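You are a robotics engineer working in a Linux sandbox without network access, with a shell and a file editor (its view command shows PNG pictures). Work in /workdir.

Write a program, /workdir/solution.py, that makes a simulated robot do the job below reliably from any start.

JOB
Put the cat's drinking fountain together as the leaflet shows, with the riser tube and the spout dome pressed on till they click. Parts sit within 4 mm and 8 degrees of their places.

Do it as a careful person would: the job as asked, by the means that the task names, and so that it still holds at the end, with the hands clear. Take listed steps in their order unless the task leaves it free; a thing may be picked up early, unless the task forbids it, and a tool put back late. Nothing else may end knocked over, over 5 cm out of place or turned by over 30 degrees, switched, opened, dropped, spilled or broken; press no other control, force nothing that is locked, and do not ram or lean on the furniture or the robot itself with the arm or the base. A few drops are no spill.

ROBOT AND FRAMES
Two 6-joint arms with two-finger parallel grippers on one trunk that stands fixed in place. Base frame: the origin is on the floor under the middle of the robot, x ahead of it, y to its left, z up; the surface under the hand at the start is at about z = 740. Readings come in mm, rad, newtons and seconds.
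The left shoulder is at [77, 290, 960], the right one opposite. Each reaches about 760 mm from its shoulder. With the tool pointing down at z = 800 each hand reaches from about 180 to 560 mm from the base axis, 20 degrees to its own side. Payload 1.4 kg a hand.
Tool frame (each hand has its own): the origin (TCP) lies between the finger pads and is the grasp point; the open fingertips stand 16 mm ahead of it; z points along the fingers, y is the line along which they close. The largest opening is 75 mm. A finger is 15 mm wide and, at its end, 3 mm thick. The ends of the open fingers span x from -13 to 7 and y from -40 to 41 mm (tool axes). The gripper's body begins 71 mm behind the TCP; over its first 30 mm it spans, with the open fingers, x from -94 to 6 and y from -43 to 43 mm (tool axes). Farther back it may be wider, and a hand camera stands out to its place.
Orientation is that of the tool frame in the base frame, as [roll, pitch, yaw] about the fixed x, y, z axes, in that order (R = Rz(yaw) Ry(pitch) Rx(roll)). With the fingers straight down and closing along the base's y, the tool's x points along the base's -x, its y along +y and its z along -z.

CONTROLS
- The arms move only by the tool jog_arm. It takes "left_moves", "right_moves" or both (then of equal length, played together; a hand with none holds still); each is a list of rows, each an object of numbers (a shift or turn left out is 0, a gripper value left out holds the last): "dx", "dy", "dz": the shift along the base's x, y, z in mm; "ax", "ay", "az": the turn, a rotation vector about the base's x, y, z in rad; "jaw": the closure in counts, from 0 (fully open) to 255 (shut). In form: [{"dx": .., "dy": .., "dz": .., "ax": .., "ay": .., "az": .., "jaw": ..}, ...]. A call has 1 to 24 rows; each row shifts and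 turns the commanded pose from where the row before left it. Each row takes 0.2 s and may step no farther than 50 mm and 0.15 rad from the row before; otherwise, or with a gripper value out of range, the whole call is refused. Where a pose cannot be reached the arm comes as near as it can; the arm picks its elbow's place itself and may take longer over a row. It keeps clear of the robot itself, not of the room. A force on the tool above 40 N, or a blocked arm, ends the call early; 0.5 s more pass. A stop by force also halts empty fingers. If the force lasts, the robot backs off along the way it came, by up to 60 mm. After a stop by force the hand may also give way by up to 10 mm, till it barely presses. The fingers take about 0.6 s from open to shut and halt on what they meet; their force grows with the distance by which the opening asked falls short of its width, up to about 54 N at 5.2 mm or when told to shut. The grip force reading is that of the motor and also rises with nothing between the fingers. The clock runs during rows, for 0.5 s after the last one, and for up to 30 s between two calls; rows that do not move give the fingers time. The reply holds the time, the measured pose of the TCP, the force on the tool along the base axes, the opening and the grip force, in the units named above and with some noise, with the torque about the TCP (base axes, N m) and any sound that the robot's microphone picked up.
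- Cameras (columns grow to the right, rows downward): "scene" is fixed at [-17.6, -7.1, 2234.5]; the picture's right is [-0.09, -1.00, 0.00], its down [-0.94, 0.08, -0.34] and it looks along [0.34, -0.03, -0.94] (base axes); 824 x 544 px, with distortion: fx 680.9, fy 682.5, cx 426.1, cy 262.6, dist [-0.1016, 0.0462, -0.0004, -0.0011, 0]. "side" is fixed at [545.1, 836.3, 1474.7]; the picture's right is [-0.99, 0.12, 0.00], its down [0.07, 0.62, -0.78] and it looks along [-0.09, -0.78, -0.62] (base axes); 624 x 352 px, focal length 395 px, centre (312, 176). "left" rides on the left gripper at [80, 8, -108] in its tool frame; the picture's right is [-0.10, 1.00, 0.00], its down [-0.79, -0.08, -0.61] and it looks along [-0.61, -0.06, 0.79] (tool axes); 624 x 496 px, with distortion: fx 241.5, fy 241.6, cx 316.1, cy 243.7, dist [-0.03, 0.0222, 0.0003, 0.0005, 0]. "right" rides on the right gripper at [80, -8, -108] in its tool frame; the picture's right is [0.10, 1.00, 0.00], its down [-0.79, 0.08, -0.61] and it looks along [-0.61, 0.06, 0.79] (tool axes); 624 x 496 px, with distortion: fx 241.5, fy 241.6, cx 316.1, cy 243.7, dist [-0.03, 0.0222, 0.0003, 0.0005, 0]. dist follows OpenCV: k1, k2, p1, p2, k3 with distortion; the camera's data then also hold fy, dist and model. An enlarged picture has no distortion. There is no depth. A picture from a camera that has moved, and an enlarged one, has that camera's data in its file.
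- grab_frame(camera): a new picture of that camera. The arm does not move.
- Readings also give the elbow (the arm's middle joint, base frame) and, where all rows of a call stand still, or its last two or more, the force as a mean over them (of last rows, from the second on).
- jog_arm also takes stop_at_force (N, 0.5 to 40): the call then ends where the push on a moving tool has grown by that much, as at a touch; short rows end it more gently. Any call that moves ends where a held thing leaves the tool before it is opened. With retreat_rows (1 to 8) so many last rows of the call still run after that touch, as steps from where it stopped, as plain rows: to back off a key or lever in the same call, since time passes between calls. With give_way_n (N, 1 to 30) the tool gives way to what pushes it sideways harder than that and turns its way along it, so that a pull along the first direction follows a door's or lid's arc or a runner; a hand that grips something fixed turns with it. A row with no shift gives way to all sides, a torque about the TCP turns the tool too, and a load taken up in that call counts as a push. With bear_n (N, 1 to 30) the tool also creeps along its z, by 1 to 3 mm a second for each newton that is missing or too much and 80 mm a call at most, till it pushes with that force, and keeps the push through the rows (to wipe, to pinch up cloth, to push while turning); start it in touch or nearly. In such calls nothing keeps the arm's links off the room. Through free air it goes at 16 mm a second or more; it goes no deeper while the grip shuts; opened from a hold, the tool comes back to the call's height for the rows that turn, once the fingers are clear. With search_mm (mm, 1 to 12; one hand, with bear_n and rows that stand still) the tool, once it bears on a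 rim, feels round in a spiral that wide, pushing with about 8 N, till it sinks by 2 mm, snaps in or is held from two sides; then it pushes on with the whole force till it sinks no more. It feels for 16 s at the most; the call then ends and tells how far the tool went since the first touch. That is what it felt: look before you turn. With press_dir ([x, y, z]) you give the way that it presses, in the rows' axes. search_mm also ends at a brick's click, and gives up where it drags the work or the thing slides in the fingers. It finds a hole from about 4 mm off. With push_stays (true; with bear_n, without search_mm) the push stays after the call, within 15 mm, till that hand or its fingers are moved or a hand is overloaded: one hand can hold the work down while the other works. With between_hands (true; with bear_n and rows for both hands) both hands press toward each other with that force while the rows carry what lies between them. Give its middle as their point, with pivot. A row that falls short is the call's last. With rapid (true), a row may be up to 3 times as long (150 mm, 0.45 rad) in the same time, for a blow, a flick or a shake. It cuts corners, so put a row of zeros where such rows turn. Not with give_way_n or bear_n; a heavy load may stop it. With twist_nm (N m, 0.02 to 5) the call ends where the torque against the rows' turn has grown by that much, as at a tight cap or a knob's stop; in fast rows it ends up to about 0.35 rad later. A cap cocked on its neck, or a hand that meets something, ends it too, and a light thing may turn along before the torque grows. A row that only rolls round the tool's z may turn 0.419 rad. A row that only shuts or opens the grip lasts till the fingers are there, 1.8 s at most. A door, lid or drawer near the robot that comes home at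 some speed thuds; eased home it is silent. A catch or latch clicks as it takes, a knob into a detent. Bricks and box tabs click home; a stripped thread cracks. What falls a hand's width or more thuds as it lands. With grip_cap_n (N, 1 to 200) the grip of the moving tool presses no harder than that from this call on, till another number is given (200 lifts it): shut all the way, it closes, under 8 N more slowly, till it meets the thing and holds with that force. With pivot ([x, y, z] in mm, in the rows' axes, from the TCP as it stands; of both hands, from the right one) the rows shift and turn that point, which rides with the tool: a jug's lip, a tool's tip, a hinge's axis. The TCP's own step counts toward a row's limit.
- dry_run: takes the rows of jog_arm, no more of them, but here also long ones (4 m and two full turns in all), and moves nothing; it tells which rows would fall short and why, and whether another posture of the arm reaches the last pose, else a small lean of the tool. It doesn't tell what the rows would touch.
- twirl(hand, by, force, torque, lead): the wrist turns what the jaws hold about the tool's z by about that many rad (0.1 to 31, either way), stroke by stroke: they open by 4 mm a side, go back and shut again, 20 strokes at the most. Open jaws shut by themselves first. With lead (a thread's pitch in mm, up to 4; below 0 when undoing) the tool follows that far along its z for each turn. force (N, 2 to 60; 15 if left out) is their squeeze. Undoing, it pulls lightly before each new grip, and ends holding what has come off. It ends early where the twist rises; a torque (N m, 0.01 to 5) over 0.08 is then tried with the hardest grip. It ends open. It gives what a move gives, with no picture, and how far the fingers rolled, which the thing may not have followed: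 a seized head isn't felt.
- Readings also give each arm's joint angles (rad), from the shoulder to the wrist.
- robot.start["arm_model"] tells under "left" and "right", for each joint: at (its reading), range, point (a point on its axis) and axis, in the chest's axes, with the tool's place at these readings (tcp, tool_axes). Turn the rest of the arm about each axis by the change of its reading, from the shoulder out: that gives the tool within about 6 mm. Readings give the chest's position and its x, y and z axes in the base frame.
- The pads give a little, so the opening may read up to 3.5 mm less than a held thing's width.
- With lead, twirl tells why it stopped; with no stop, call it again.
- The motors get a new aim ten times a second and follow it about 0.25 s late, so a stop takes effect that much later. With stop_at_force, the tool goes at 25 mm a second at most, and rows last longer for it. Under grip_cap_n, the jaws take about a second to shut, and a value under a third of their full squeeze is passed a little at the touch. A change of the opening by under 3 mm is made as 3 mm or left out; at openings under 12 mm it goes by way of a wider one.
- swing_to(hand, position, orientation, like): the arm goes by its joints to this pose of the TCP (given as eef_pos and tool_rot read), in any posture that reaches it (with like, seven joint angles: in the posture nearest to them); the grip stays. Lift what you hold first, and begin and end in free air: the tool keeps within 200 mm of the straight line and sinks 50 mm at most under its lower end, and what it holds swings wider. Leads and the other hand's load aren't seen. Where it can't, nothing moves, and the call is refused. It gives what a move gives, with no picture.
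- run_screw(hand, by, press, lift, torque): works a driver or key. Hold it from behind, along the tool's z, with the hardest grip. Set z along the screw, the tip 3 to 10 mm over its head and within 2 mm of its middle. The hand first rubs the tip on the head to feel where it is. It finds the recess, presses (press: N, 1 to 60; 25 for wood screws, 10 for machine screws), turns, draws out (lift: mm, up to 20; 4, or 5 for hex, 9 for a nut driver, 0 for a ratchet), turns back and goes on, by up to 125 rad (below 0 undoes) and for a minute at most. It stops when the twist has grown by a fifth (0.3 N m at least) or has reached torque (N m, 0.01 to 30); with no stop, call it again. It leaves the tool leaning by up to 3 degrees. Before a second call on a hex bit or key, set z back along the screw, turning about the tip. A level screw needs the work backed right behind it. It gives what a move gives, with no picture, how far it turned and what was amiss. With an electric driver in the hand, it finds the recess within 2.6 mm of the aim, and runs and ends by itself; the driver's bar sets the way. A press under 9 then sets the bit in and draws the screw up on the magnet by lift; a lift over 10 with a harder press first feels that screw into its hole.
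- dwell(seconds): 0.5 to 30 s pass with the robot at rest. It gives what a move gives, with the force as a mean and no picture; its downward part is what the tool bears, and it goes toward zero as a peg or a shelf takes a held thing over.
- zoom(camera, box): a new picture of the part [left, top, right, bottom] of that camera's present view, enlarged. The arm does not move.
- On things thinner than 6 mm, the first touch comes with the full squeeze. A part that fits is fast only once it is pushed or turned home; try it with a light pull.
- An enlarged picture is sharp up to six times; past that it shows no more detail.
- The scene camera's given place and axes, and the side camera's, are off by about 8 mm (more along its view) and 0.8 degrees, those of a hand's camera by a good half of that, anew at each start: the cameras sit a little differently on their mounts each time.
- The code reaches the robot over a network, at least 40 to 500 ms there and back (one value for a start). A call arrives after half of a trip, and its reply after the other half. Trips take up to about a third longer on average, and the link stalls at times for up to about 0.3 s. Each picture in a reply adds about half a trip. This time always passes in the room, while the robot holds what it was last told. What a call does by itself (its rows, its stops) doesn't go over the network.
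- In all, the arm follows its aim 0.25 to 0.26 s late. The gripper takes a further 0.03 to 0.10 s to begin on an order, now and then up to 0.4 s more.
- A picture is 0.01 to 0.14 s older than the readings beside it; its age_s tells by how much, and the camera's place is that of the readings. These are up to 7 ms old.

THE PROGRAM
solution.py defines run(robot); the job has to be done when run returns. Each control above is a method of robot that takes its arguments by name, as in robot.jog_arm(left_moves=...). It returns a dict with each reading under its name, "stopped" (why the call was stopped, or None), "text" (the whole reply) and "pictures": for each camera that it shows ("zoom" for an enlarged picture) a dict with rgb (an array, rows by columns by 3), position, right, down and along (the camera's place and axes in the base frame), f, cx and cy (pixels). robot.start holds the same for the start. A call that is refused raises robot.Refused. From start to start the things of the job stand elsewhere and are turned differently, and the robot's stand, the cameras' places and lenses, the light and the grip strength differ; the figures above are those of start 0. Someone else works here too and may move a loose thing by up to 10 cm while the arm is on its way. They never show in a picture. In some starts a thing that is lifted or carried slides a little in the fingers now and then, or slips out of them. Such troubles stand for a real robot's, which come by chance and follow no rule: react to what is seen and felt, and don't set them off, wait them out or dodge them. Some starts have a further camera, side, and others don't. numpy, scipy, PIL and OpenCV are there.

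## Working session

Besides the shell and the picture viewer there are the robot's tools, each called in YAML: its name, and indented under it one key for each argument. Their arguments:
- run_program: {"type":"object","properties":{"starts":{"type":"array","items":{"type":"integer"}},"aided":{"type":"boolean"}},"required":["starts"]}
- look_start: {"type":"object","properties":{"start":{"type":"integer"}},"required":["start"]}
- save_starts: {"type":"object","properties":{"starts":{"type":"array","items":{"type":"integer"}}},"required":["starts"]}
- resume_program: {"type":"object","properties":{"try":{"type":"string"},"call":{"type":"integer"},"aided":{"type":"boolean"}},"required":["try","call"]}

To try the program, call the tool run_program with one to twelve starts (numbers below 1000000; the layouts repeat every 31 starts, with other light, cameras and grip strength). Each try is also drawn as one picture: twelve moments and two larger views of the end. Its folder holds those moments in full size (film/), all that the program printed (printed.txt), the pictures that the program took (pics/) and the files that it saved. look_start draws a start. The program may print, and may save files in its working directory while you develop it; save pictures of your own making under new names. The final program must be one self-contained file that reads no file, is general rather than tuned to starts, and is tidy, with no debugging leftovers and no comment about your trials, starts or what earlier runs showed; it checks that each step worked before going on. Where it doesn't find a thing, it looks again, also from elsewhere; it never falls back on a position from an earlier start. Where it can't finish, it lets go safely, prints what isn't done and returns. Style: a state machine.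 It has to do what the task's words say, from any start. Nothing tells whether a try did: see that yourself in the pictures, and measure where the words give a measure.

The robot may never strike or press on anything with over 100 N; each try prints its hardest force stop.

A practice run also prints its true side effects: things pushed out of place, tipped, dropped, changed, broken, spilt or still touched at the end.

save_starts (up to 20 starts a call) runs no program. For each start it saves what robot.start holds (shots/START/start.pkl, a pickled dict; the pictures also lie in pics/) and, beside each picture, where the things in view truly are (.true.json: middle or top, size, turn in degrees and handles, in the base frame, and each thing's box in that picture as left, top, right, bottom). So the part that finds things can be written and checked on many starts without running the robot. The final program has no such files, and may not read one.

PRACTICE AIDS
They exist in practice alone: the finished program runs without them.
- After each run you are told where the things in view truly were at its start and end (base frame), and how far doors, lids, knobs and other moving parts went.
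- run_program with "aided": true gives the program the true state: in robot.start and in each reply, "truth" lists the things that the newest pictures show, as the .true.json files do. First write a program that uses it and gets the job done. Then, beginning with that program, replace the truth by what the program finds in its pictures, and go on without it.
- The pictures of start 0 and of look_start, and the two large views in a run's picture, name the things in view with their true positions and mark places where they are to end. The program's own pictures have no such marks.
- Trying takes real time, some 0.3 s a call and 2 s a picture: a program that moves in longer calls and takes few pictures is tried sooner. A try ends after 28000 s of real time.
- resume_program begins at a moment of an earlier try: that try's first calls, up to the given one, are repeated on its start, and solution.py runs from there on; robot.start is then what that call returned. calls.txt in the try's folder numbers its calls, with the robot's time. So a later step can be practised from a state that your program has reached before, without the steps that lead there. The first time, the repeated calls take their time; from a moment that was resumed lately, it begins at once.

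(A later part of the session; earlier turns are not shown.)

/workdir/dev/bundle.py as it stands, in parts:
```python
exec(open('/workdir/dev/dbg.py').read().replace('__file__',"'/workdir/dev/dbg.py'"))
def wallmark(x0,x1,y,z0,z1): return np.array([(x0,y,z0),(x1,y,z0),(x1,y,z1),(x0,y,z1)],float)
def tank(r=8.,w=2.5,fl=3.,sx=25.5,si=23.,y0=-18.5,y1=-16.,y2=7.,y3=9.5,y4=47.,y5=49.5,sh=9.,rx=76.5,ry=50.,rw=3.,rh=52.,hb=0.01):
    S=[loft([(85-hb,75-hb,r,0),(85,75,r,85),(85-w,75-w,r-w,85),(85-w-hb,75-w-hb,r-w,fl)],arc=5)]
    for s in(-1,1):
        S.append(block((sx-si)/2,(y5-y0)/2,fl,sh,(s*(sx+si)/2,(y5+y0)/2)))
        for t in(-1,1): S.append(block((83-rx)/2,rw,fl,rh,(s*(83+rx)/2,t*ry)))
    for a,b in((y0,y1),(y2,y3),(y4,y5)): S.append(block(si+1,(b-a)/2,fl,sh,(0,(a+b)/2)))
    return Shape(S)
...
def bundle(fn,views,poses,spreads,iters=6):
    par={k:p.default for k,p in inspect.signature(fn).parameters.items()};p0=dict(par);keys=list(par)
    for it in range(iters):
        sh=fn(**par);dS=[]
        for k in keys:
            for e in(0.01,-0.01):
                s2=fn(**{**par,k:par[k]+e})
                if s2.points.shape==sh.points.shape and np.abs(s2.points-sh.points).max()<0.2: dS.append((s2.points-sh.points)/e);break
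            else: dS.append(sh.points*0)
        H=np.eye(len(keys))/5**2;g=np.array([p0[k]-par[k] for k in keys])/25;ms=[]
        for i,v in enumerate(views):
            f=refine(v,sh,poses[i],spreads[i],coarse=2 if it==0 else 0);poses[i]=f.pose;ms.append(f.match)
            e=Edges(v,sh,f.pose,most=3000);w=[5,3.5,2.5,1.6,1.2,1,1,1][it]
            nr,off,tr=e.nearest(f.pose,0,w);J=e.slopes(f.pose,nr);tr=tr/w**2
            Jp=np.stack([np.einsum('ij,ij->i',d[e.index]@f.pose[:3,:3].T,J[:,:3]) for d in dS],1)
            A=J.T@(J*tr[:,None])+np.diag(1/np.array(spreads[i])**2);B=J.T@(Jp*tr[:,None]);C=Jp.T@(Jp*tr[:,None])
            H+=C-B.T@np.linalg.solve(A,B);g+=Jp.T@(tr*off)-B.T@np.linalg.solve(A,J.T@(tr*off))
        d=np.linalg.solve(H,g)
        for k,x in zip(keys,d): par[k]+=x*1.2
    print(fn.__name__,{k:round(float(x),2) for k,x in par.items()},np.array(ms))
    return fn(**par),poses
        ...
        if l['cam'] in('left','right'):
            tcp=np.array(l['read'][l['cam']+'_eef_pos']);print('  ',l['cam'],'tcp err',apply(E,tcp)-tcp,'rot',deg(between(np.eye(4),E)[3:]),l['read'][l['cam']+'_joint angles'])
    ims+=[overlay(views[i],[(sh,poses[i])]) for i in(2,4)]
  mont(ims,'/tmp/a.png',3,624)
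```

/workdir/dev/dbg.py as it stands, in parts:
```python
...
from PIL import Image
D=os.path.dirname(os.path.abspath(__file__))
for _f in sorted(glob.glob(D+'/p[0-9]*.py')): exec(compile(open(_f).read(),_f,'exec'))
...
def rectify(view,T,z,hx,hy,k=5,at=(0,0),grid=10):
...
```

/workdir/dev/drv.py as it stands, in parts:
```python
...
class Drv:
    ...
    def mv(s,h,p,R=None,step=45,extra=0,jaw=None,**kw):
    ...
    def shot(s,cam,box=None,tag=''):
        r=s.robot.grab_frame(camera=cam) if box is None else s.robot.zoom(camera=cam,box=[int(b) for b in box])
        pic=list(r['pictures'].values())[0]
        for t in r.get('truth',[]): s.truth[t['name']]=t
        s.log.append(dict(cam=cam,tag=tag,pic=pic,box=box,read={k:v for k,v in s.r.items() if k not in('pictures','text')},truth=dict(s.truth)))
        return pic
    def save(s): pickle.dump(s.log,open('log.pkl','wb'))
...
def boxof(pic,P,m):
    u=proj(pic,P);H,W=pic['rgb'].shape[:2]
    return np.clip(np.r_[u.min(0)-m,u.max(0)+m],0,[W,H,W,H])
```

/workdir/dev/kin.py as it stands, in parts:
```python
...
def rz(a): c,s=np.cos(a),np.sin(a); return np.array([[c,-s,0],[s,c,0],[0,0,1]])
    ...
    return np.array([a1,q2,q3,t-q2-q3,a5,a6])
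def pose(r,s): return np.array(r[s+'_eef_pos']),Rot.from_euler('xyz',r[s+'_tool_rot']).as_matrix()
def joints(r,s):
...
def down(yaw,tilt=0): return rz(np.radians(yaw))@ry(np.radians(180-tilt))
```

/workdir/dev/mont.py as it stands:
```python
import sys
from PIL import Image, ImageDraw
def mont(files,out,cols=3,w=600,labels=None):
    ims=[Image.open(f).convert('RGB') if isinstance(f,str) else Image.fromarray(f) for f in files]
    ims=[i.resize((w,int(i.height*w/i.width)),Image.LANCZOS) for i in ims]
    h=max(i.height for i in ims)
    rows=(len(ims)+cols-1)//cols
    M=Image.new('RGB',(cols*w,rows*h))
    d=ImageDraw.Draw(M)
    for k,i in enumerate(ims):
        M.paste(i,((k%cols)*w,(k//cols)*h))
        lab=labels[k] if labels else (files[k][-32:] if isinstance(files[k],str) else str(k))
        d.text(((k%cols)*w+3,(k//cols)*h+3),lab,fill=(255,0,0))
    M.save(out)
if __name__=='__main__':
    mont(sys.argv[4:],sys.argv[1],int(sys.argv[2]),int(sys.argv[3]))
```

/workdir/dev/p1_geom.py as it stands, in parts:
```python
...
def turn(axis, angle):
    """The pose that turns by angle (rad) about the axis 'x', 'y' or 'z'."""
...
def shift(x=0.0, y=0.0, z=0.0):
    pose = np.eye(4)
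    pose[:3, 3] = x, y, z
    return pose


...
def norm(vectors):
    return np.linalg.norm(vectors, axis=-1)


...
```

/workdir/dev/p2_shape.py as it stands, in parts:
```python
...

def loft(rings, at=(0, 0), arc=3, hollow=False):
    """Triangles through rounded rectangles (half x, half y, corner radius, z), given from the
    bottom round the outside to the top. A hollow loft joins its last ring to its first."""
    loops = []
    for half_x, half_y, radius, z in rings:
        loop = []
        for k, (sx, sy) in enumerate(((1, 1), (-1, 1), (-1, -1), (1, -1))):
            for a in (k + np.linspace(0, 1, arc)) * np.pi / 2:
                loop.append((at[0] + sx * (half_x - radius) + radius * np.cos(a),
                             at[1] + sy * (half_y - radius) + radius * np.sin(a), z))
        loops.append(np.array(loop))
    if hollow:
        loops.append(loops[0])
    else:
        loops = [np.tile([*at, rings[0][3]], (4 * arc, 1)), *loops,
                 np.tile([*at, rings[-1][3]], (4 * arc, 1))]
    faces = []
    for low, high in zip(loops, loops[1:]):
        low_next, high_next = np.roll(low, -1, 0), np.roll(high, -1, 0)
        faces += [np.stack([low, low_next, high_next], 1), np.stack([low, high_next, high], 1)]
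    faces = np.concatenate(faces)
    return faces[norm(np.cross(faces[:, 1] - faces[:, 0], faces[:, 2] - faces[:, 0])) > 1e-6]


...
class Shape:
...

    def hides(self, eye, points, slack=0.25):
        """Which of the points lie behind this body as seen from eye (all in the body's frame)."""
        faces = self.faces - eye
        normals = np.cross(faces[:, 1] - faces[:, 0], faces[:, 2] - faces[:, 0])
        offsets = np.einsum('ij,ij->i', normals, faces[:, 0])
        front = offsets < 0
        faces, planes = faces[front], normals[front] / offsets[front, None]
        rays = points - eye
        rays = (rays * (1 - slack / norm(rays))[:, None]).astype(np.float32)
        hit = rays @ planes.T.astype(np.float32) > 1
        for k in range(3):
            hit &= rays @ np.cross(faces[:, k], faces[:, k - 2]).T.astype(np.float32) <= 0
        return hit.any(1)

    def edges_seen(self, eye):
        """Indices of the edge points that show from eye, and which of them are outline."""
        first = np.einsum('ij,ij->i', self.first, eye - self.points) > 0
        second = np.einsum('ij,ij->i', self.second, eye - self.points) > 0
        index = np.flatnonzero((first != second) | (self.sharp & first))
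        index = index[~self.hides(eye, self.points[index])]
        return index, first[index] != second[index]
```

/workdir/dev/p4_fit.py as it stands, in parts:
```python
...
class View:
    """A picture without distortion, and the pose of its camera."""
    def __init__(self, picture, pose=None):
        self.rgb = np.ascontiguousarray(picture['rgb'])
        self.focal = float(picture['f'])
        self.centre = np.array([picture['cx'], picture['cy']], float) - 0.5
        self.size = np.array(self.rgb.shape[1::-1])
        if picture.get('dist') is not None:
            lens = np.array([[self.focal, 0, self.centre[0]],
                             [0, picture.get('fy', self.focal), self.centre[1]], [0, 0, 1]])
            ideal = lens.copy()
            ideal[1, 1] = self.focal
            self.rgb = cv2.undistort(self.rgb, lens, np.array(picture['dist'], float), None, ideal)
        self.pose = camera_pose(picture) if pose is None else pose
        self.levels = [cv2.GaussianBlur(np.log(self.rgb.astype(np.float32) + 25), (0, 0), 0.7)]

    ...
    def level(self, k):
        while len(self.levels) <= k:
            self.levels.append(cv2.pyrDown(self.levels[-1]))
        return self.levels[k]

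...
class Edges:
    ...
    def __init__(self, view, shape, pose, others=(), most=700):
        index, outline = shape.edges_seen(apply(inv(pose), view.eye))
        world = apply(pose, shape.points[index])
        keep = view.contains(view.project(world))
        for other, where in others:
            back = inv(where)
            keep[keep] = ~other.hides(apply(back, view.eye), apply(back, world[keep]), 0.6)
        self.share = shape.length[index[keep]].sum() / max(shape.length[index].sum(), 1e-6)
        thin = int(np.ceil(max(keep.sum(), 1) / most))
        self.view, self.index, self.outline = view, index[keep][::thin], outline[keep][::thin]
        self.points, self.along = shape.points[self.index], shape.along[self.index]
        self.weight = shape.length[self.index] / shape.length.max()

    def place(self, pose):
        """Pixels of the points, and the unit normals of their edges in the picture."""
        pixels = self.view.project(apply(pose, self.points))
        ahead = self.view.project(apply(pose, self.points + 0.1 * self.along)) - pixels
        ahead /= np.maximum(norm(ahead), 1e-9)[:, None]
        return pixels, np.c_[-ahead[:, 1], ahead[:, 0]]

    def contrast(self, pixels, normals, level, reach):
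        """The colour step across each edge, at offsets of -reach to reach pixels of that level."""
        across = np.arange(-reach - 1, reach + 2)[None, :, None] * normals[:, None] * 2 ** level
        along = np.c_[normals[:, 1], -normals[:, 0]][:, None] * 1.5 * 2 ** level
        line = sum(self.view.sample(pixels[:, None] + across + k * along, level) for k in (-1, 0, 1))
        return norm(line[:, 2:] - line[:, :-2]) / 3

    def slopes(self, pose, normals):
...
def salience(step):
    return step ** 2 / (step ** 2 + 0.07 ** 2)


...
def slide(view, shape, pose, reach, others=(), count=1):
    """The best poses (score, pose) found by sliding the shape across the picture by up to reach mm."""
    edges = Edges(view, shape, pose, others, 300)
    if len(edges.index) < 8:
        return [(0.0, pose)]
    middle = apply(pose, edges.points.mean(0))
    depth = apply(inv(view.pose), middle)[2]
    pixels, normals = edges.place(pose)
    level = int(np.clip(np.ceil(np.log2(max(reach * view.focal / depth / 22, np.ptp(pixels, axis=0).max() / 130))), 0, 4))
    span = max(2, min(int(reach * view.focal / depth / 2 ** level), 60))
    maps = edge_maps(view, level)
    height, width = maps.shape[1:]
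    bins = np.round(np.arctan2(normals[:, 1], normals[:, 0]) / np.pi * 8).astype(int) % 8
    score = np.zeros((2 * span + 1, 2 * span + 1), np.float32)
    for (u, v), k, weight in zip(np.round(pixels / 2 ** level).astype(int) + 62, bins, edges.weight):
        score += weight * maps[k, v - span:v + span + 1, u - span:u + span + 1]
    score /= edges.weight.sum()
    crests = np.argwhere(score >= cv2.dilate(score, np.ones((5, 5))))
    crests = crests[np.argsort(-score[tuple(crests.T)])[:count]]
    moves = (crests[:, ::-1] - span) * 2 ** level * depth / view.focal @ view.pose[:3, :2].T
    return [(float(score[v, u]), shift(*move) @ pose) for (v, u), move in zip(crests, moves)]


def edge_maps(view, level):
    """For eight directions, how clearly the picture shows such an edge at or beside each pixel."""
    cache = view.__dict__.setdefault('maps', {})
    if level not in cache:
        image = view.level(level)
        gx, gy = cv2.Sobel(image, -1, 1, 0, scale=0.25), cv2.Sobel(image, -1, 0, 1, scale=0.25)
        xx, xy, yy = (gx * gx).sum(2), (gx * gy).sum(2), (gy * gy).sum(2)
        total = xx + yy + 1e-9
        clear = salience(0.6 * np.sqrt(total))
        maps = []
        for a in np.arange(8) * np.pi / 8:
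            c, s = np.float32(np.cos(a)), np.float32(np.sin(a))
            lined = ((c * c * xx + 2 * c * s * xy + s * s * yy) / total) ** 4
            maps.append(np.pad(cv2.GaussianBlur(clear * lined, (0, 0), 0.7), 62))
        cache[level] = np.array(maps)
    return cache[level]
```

View /tmp/a.png

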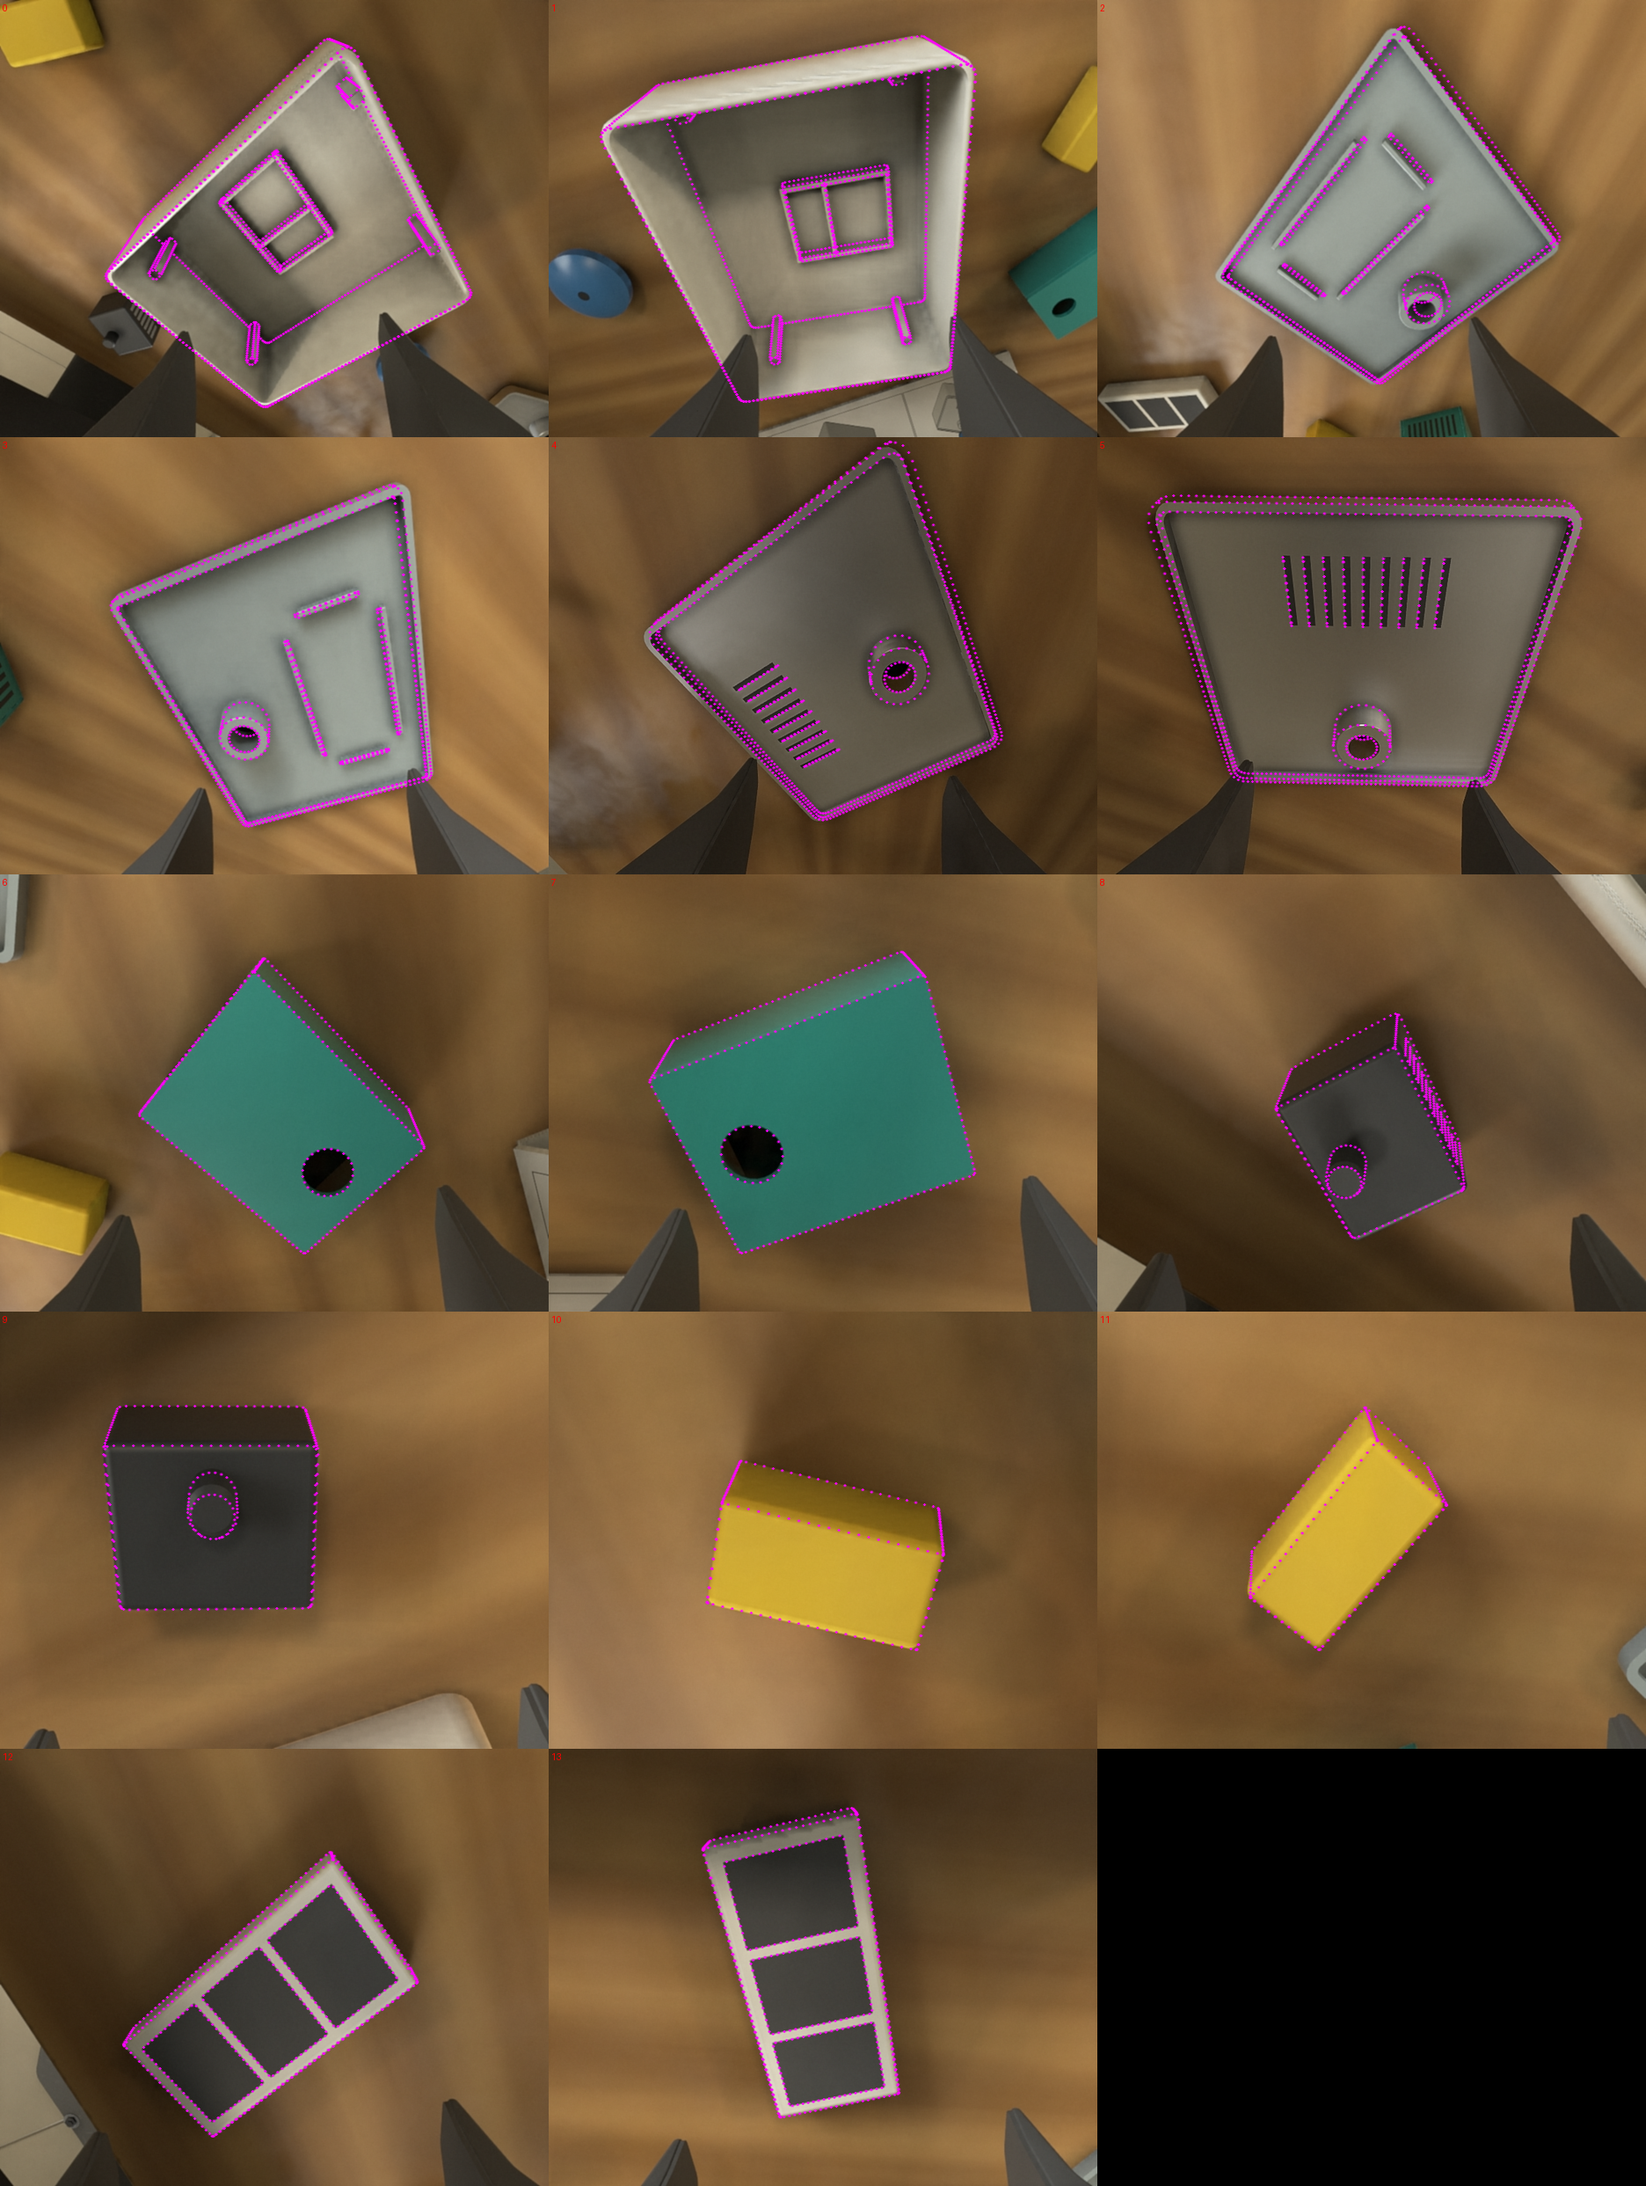

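```bash
cd /workdir; python - <<'EOF'
import re
s=open('dev/p2_shape.py').read()
a=s.index('def loft(');b=s.index('    def hides(')
s=s[:a]+'''def loft(rings, at=(0, 0), arc=3, caps=(True, True)):
    """Triangles through rounded rectangles (half x, half y, corner radius, z), given from the
    bottom round the outside to the top; caps says which ends are closed."""
    loops = []
    for half_x, half_y, radius, z in rings:
        loop = []
        for k, (sx, sy) in enumerate(((1, 1), (-1, 1), (-1, -1), (1, -1))):
            for a in (k + np.linspace(0, 1, arc)) * np.pi / 2:
                loop.append((at[0] + sx * (half_x - radius) + radius * np.cos(a),
                             at[1] + sy * (half_y - radius) + radius * np.sin(a), z))
        loops.append(np.array(loop))
    if caps[0]:
        loops.insert(0, np.tile([*at, rings[0][3]], (4 * arc, 1)))
    if caps[1]:
        loops.append(np.tile([*at, rings[-1][3]], (4 * arc, 1)))
    return skin(loops)


def skin(loops):
    faces = []
    for low, high in zip(loops, loops[1:]):
        low_next, high_next = np.roll(low, -1, 0), np.roll(high, -1, 0)
        faces += [np.stack([low, low_next, high_next], 1), np.stack([low, high_next, high], 1)]
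    faces = np.concatenate(faces)
    return faces[norm(np.cross(faces[:, 1] - faces[:, 0], faces[:, 2] - faces[:, 0])) > 1e-6]


def ridge(half_x, half_y, low, high, at=(0, 0)):
    return loft([(half_x, half_y, 0, low), (half_x, half_y, 0, high)], at, 1, (False, True))


def soft_block(half_x, half_y, high, radius):
    rings = []
    for a in rad([-90, -45, -0.01, 0.01, 45, 90]):
        inset = radius * (1 - np.cos(a))
        z = (high - radius if a > 0 else radius) + radius * np.sin(a)
        rings.append((half_x - inset, half_y - inset, radius - inset, z))
    return loft(rings)


def lathe(profile, at=(0, 0), caps=(False, False), arc=7):
    return loft([(r, r, r, z) for r, z in profile], at, arc, caps)


def ring_mark(radius, z, at=(0, 0)):
    """A dark disc on a top face."""
    a = np.linspace(0, 2 * np.pi, 24, endpoint=False)
    return np.c_[at[0] + radius * np.cos(a), at[1] + radius * np.sin(a), np.full(24, z)], -1


def box_mark(half_x, half_y, z, at=(0, 0)):
    """A dark rectangle on a top face."""
    signs = np.array([(1, 1), (-1, 1), (-1, -1), (1, -1)])
    return np.c_[signs * (half_x, half_y) + at, np.full(4, z)], -1


def wall_mark(x, half_x, y, low, high, shade):
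    """A light (shade 1) or dark (-1) rectangle on a wall that faces -y."""
    return np.array([(x - half_x, y, low), (x + half_x, y, low),
                     (x + half_x, y, high), (x - half_x, y, high)], float), shade


class Shape:
    """A rigid body: its triangles, and points along every line that may show as an edge.
    tint is the mix of red, green and blue in which it stands out from its background."""

    def __init__(self, solids, marks=(), tint=(0, 0, 1), step=3.0):
        self.faces = np.concatenate(solids)
        self.corners = np.unique(self.faces.reshape(-1, 3).round(2), axis=0)
        self.tint = np.array(tint, np.float32)
        lines = []
        for solid in solids:
            normals = np.cross(solid[:, 1] - solid[:, 0], solid[:, 2] - solid[:, 0])
            normals /= norm(normals)[:, None]
            waiting = {}
            for face, normal in zip(solid.round(4) + 0.0, normals):
                for k in range(3):
                    a, b = face[k], face[k - 2]
                    other = waiting.pop((*b, *a), None)
                    if other is None:
                        waiting[(*a, *b)] = normal
                    elif other @ normal < 0.9995 and np.cross(normal, other) @ (b - a) > 0:
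                        sharp = other @ normal < 0.77 and abs(normal[2] - other[2]) > 0.3
                        lines.append((a, b, normal, other, sharp * np.sign(normal[2] - other[2])))
        for mark, shade in marks:
            normal = np.cross(mark[1] - mark[0], mark[2] - mark[1])
            normal /= norm(normal)
            lines += [(a, b, normal, normal, shade) for a, b in zip(mark, np.roll(mark, -1, 0))]
        rows = []
        for a, b, first, second, shade in lines:
            length = norm(b - a)
            count = max(1, int(round(length / step)))
            for k in range(count):
                rows.append(np.r_[a + (b - a) * (k + 0.5) / count, (b - a) / length, first, second,
                                  shade, length / count])
        rows = np.array(rows)
        self.points, self.along, self.first, self.second = np.split(rows[:, :12], 4, 1)
        self.shade, self.length = rows[:, 12], rows[:, 13]

'''+s[b:]
a=s.index('    def edges_seen(')
s=s[:a]+'''    def edges_seen(self, eye):
        """Indices of the edge points that show from eye, which of them are outline, and on which
        side (1 left, -1 right) the body or its lighter face lies."""
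        first = np.einsum('ij,ij->i', self.first, eye - self.points) > 0
        second = np.einsum('ij,ij->i', self.second, eye - self.points) > 0
        index = np.flatnonzero((first != second) | ((self.shade != 0) & first))
        index = index[~self.hides(eye, self.points[index])]
        outline = first[index] != second[index]
        return index, outline, np.where(outline, np.where(first[index], 1, -1), self.shade[index])


'''
open('dev/p2_shape.py','w').write(s)
s=open('dev/p4_fit.py').read()
s=s.replace("cv2.GaussianBlur(np.log(self.rgb.astype(np.float32) + 25), (0, 0), 0.7)","cv2.GaussianBlur(self.rgb.astype(np.float32), (0, 0), 0.6)")
s=s.replace("index, outline = shape.edges_seen","index, outline, side = shape.edges_seen")
s=s.replace("""        self.points, self.along = shape.points[self.index], shape.along[self.index]
""","""        self.points = shape.points[self.index]
        self.along = shape.along[self.index] * -side[keep][::thin, None]
        self.tint = np.where(self.outline[:, None], shape.tint, np.float32(1 / 3))
""")
s=s.replace('''and the unit normals of their edges in the picture."""''','''and the unit normals of their edges, toward the lighter side."""''')
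s=s.replace("""        return norm(line[:, 2:] - line[:, :-2]) / 3
""","""        change = line[:, 2:] - line[:, :-2]
        expected = np.einsum('ijk,ik->ij', change, self.tint)
        return np.maximum(expected, 0.2 * norm(change)) / (line.mean((1, 2))[:, None] + 90)
""")
s=s.replace("0.07 ** 2","0.1 ** 2")
s=s.replace("""    maps = edge_maps(view, level)
    height, width = maps.shape[1:]
    bins = np.round(np.arctan2(normals[:, 1], normals[:, 0]) / np.pi * 8).astype(int) % 8
""","""    maps = edge_maps(view, level, (1 / 3,) * 3), edge_maps(view, level, tuple(shape.tint))
    bins = np.round(np.arctan2(normals[:, 1], normals[:, 0]) / np.pi * 8).astype(int) % 16
""")
s=s.replace("""    for (u, v), k, weight in zip(np.round(pixels / 2 ** level).astype(int) + 62, bins, edges.weight):
        score += weight * maps[k, v - span:v + span + 1, u - span:u + span + 1]
""","""    cells = np.round(pixels / 2 ** level).astype(int) + 62
    for (u, v), k, outline, weight in zip(cells, bins, edges.outline.astype(int), edges.weight):
        score += weight * maps[outline][k, v - span:v + span + 1, u - span:u + span + 1]
""")
a=s.index('def edge_maps(')
s=s[:a]+'''def edge_maps(view, level, tint):
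    """For sixteen directions, how clearly the picture rises in that tint at or beside each pixel."""
    if (level, tint) not in view.maps:
        image = view.level(level)
        mixed = image @ np.float32(tint)
        gx, gy = cv2.Sobel(mixed, -1, 1, 0, scale=0.25), cv2.Sobel(mixed, -1, 0, 1, scale=0.25)
        steep = np.hypot(gx, gy) + 1e-6
        clear = salience(0.7 * steep / (cv2.blur(image.mean(2), (5, 5)) + 30))
        maps = []
        for a in np.arange(16) * np.pi / 8:
            lined = np.maximum((np.float32(np.cos(a)) * gx + np.float32(np.sin(a)) * gy) / steep, 0) ** 8
            maps.append(np.pad(cv2.GaussianBlur(clear * lined, (0, 0), 0.7), 62))
        view.maps[level, tint] = np.array(maps)
    return view.maps[level, tint]


'''
s=s.replace("""(0, 0), 0.6)]
""","""(0, 0), 0.6)]
        self.maps = {}
""")
open('dev/p4_fit.py','w').write(s)
s=open('dev/bundle.py').read()
a=s.index('def wallmark');b=s.index('M=dict')
s=s[:a]+'''def tank(r=8.,w=2.8,sx=26.,si=23.5,y0=-18.5,y1=-16.,y2=7.,y3=9.5,y4=47.5,y5=50.,sh=9.,rx=76.5,ry=50.,rw=3.,rh=52.,hb=0.01):
    fl=3
    S=[loft([(85-hb,75-hb,r,0),(85,75,r,85),(85-w,75-w,r-w,85),(85-w-hb,75-w-hb,r-w,fl)],arc=5)]
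    for s in(-1,1):
        S.append(ridge((sx-si)/2,(y5-y0)/2,fl,sh,(s*(sx+si)/2,(y5+y0)/2)))
        for t in(-1,1): S.append(ridge((83-rx)/2,rw,fl,rh,(s*(83+rx)/2,t*ry)))
    for a,b in((y0,y1),(y2,y3),(y4,y5)): S.append(ridge(si+1,(b-a)/2,fl,sh,(0,(a+b)/2)))
    return Shape(S)
def deck(r=5.,w=3.,h=9.,cy=33.,ro=14.,ri=9.,fy=-30.,gy=24.7,gx=47.,lx=37.,ly=16.,gw=1.25,gh=8.):
    fl=3
    S=[loft([(80.5,70.5,r,0),(80.5,70.5,r,h),(80.5-w,70.5-w,r-w,h),(80.5-w,70.5-w,r-w,fl)],arc=4),lathe([(ro,fl),(ro,24),(ri,24),(ri,fl)],(0,cy))]
    for s in(-1,1): S+=[ridge(lx,gw,fl,gh,(0,fy+s*gy)),ridge(gw,ly,fl,gh,(s*gx,fy))]
    return Shape(S)
def plate(r=8.,w=3.,fl=9.,h=15.,cy=33.,ro=15.,ri=9.,p=8.5,sw=1.5,sy=-40.5,sl=14.5):
    S=[loft([(85,75,r,6),(85,75,r,h),(85-w,75-w,r-w,h),(85-w,75-w,r-w,fl)],arc=5,caps=(0,1)),lathe([(ro,fl),(ro,27),(ri,27),(ri,fl)],(0,cy))]
    return Shape(S,[box_mark(sw,sl,fl,(k*p,sy)) for k in range(-4,5)])
def cover(r=1.5,cy=21.5,ri=8.75,hx=29.):
    return Shape([loft([(hx,38,r,0),(hx,38,r,40)],arc=3)],[ring_mark(ri,40,(0,cy))],(-.7,.7,.2),2.)
def pump(r=2.,h=34.,cy=7.,ro=5.2,rt=4.,ch=44.,p=5.2,sw=1.3,z0=8.,z1=26.):
    return Shape([soft_block(22,18,h,r),lathe([(ro,h),(ro,ch),(rt,46)],(0,cy),(0,1))],[wall_mark(k*p,sw,-18,z0,z1,1) for k in range(-3,4)],(-.7,-.3,0),2.)
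def foam(r=2.,hy=11.): return Shape([soft_block(22,hy,30,r)],(),(.3,.6,-.7),2.)
def filt(r=2.,p=28.,hx=12.5,hy=18.,z=18.): return Shape([soft_block(45,23,18,r)],[box_mark(hx,hy,z,(k*p,0)) for k in(-1,0,1)],(0,0,1),2.)
'''+s[b:]
s=s.replace("w=[5,3.5,2.5,1.6,1.2,1,1,1][it]","w=[3.5,2.5,2,1.6,1.2,1,1,1][it]").replace("for i in(2,4)]","for i in(2,)]").replace("3,624","3,560")
open('dev/bundle.py','w').write(s)
EOF
export OMP_NUM_THREADS=1 OPENBLAS_NUM_THREADS=1; time python dev/bundle.py tank deck plate cover pump foam filter | cut -c1-330
```

```text
tank {'r': 5.9, 'w': 1.81, 'sx': 25.85, 'si': 22.95, 'y0': -20.18, 'y1': -17.47, 'y2': 6.36, 'y3': 9.17, 'y4': 47.01, 'y5': 49.74, 'sh': 11.54, 'rx': 75.49, 'ry': 50.41, 'rw': 2.66, 'rh': 52.74, 'hb': -0.36} [0.76 0.75 0.71 0.66 0.67 0.69 0.68 0.67]
   left tcp err [1.5  2.26 4.43] rot [ 3.1  -1.02 -2.89] [0.599, 0.665, 0.0, 1.157, 1.312, 1.407, -1.587]
   left tcp err [4.82 3.4  3.05] rot [ 3.43  0.25 -2.73] [0.604, 0.621, 0.0, 1.265, 1.131, 1.473, -0.539]
   left tcp err [3.8  5.   1.77] rot [ 3.94 -0.29 -2.35] [0.613, 0.62, 0.0, 1.265, 1.124, 1.646, 0.508]
   left tcp err [4.59 4.42 1.75] rot [ 4.32  0.2  -2.61] [0.614, 0.658, 0.0, 1.168, 1.302, 1.735, 1.569]
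   right tcp err [-3.21  4.45  1.91] rot [ 1.37 -1.   -1.32] [0.763, 0.927, 0.0, 0.696, 1.354, 1.646, 0.511]
   right tcp err [-3.54  3.76  0.81] rot [ 1.28 -0.37 -0.99] [0.757, 0.955, 0.0, 0.696, 1.36, 1.491, -0.522]
deck {'r': 5.02, 'w': 3.16, 'h': 8.83, 'cy': 35.95, 'ro': 14.05, 'ri': 8.81, 'fy': -28.04, 'gy': 25.17, 'gx': 47.14, 'lx': 37.23, 'ly': 15.13, 'gw': 1.32, 'gh': 8.29} [0.75 0.84 0.86 0.81 0.8  0.82]
   left tcp err [-0.41 -5.77  1.81] rot [ 1.67  2.54 -2.46] [-0.295, 0.463, 0.0, 1.71, 0.965, 1.408, -1.583]
   left tcp err [ 1.43 -6.08  1.77] rot [ 1.79  2.75 -2.38] [-0.281, 0.407, 0.0, 1.794, 0.778, 1.473, -0.531]
   left tcp err [-0.59 -2.62  0.9 ] rot [ 2.06  3.04 -2.04] [-0.274, 0.408, 0.0, 1.792, 0.778, 1.646, 0.515]
   left tcp err [-2.57 -1.9   1.1 ] rot [ 1.51  3.09 -2.47] [-0.267, 0.463, 0.0, 1.714, 0.958, 1.735, 1.573]
plate {'r': 8.11, 'w': 3.14, 'fl': 9.17, 'h': 16.0, 'cy': 35.91, 'ro': 15.88, 'ri': 8.87, 'p': 8.74, 'sw': 1.5, 'sy': -39.95, 'sl': 14.98} [0.87 0.8  0.84 0.83 0.81 0.85]
   right tcp err [ 0.51 -2.28  4.83] rot [ 1.05 -2.46 -1.25] [-0.096, 0.518, 0.0, 1.614, 0.998, 1.731, 1.576]
   right tcp err [ 0.25 -1.53  4.33] rot [ 1.18 -2.3  -1.06] [-0.099, 0.471, 0.0, 1.689, 0.82, 1.672, 0.531]
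   right tcp err [-0.36  1.    3.83] rot [ 1.09 -1.81 -0.81] [-0.11, 0.471, 0.0, 1.695, 0.815, 1.492, -0.517]
   right tcp err [-1.12  0.71  3.42] rot [ 0.68 -1.66 -0.95] [-0.117, 0.524, 0.0, 1.606, 1.004, 1.405, -1.58]
cover {'r': 1.14, 'cy': 21.25, 'ri': 8.73, 'hx': 28.92} [0.84 0.66 0.81 0.76 0.72 0.63]
   left tcp err [ 1.54 -2.71  4.25] rot [ 4.1   1.83 -2.15] [0.271, 0.799, 0.0, 1.213, 1.129, 1.58, -1.449]
   left tcp err [ 1.   -3.17  3.08] rot [ 3.33  1.11 -2.37] [0.215, 1.058, 0.0, 0.77, 1.335, 1.574, -0.48]
   left tcp err [ 0.86 -0.1   0.49] rot [ 2.72  2.2  -2.47] [0.105, 1.077, 0.0, 0.75, 1.349, 1.574, 0.459]
   left tcp err [-5.25  3.68  1.55] rot [-0.23 -0.05 -2.56] [0.038, 0.803, 0.0, 1.21, 1.131, 1.573, 1.44]
pump {'r': 1.68, 'h': 33.9, 'cy': 8.42, 'ro': 4.95, 'rt': 4.08, 'ch': 43.53, 'p': 5.05, 'sw': 1.29, 'z0': 10.34, 'z1': 27.27} [0.73 0.65 0.49 0.53 0.65 0.65]
   left tcp err [8.29 3.66 5.45] rot [ 2.8  -1.18 -2.42] [0.979, 0.209, 0.0, 2.114, 0.813, 1.564, -1.382]
   left tcp err [8.96 6.16 6.54] rot [ 0.91 -1.11 -3.13] [0.883, 0.353, 0.0, 1.92, 0.862, 1.567, -0.454]
   left tcp err [6.95 3.77 3.78] rot [ 3.48 -1.35 -3.04] [0.719, 0.353, 0.0, 1.916, 0.862, 1.567, 0.433]
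   left tcp err [5.06 6.04 0.92] rot [ 3.54 -0.68 -3.11] [0.614, 0.206, 0.0, 2.115, 0.808, 1.567, 1.374]
foam {'r': 1.54, 'hy': 11.2} [0.65 0.8  0.64 0.68 0.7  0.63]
   left tcp err [ 1.4  -2.2   5.01] rot [ 4.35  0.14 -2.66] [0.386, 0.414, 0.0, 1.826, 0.894, 1.571, -1.414]
   left tcp err [ 4.74 -3.66  4.29] rot [ 4.43  1.59 -2.9 ] [0.307, 0.565, 0.0, 1.59, 0.977, 1.571, -0.463]
   left tcp err [4.6  1.48 2.73] rot [ 2.67  2.59 -3.09] [0.171, 0.56, 0.0, 1.597, 0.97, 1.573, 0.45]
   left tcp err [1.14 2.92 0.5 ] rot [ 2.17  2.75 -3.05] [0.086, 0.414, 0.0, 1.824, 0.894, 1.571, 1.41]
filt {'r': 0.94, 'p': 28.02, 'hx': 12.46, 'hy': 17.89, 'z': 18.88} [0.91 0.86 0.87 0.88 0.91 0.92]
   left tcp err [5.55 0.21 5.26] rot [ 3.92  0.46 -2.34] [0.527, -0.106, 0.0, 2.45, 0.794, 1.569, -1.316]
   left tcp err [ 5.58 -1.24  5.16] rot [ 4.45  0.63 -2.46] [0.379, 0.052, 0.0, 2.295, 0.787, 1.569, -0.429]
   left tcp err [3.63 1.27 3.27] rot [ 3.53  1.36 -2.58] [0.166, 0.056, 0.0, 2.292, 0.787, 1.571, 0.401]
   left tcp err [-0.18  3.18  1.12] rot [ 2.16  1.35 -2.64] [0.009, -0.098, 0.0, 2.445, 0.792, 1.571, 1.292]
real	1m17.502s
user	1m13.921s
sys	0m1.392s
```

```bash
cd /workdir; cat > solution.py <<'EOF'
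import sys; sys.path.insert(0,'/workdir/dev')
from drv import *
def run(robot):
    d=Drv(robot)
    park={'left':[250,520,960],'right':[250,-520,960]}
    for h in park: d.mv(h,park[h],down(45 if h=='left' else -45))
    for h in park:
        for jaw in(0,85,170,255,0):
            d.mv(h,park[h],jaw=jaw,extra=5);print(h,jaw,d.r[h+'_opening'],d.r[h+'_finger_force'])
            d.shot(h,None,'fing');d.shot(h,[190,160,440,360],'fing')
    h='left'
    pic=d.shot('scene')
    for R in (down(0,90),down(0,90)@rz(np.pi/2)):
        p=np.array([560,250,1000.]);d.mv(h,[400,300,1000],down(0,45));d.mv(h,p,R)
        P=np.array([[a,b,c] for a in(-100,100) for b in(-90,90) for c in(-180,25)])@R.T+p
        for cam in('scene','side'):
            pic=d.shot(cam);d.shot(cam,boxof(pic,P,0),'hand')
    d.save()
EOF
```

```text
(no output)
```

run_program:
  starts: [6]
  aided: true

```text
start 6: the program crashed; ended at 3 s after 2 calls; force stops 0; side effects: none; picture: runs/006_start6/film.png
truly, at the start (base frame, mm): fountain tank middle [408.0, 69.0, 782.0], turned 176.0 degrees; fountain pump middle [282.0, 197.0, 763.0], turned -6.0 degrees; foam block middle [416.0, 215.0, 755.0], turned -98.0 degrees; pump cover middle [337.0, 427.0, 760.0], turned 165.0 degrees; filter deck middle [531.0, 376.0, 752.0], turned 155.0 degrees; carbon filter middle [378.0, 571.0, 749.0], turned -174.0 degrees; drinking plate middle [619.0, -219.0, 754.0], turned 106.0 degrees; riser tube middle [412.0, -215.0, 790.0], turned -111.0 degrees; spout dome middle [309.0, -207.0, 757.0], turned 87.0 degrees; drying stand middle [398.0, -252.0, 753.0], turned -111.0 degrees
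truly, at the end (base frame, mm): fountain tank middle [408.0, 69.0, 782.0], turned 176.0 degrees; fountain pump middle [282.0, 197.0, 763.0], turned -6.0 degrees; foam block middle [416.0, 215.0, 755.0], turned -98.0 degrees; pump cover middle [337.0, 427.0, 760.0], turned 165.0 degrees; filter deck middle [531.0, 376.0, 752.0], turned 155.0 degrees; carbon filter middle [378.0, 571.0, 749.0], turned -174.0 degrees; drinking plate middle [619.0, -219.0, 754.0], turned 106.0 degrees; riser tube middle [412.0, -215.0, 790.0], turned -111.0 degrees; spout dome middle [309.0, -207.0, 757.0], turned 87.0 degrees; drying stand middle [398.0, -252.0, 753.0], turned -111.0 degrees
Traceback (most recent call last):
  File "solution.py", line 6, in run
    for h in park: d.mv(h,park[h],down(45 if h=='left' else -45))
                   ~~~~^^^^^^^^^^^^^^^^^^^^^^^^^^^^^^^^^^^^^^^^^^
  File "/workdir/dev/drv.py", line 17, in mv
    for k in range(0,len(rows),24): s.r=s.robot.jog_arm(**{h+'_moves':rows[k:k+24]},**kw)
                                        ~~~~~~~~~~~~~~~^^^^^^^^^^^^^^^^^^^^^^^^^^^^^^^^^^
Refused: row 1 steps farther than a row can; nothing moved
```

```bash
cd /workdir; cat > dev/h.py <<'EOF'
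exec(open('/workdir/dev/dbg.py').read().replace('__file__',"'/workdir/dev/dbg.py'"))
def rpose(r,h):
    T=shift(*r[h+'_eef_pos']);T[:3,:3]=Rotation.from_euler('xyz',r[h+'_tool_rot']).as_matrix();return T
EOF
cat > /tmp/p.py <<'EOF'
exec(open('/workdir/dev/h.py').read())
L=pickle.load(open(glob.glob('runs/006*')[0]+'/log.pkl','rb'))
H=[l for l in L if l['tag']=='hand']
ims=[]
for l,A in((H[0],turn('y',np.pi/2)),(H[2],turn('x',np.pi/2))):
    v=View(l['pic']);T=rpose(l['read'],'left')
    ims.append(rectify(v,T@A,0,150,110,3,at=(70,0)) if l is H[0] else rectify(v,T@A@turn('z',-np.pi/2),0,150,110,3,at=(70,0)))
mont(ims+[L[3]['pic']['rgb'],L[7]['pic']['rgb']],'/tmp/a.png',2,900)
EOF
python /tmp/p.py
```

```text
Traceback (most recent call last):
  File "/tmp/p.py", line 2, in <module>
    L=pickle.load(open(glob.glob('runs/006*')[0]+'/log.pkl','rb'))
                  ~~~~^^^^^^^^^^^^^^^^^^^^^^^^^^^^^^^^^^^^^^^^^^^
FileNotFoundError: [Errno 2] No such file or directory: 'runs/006_start6/log.pkl'
```

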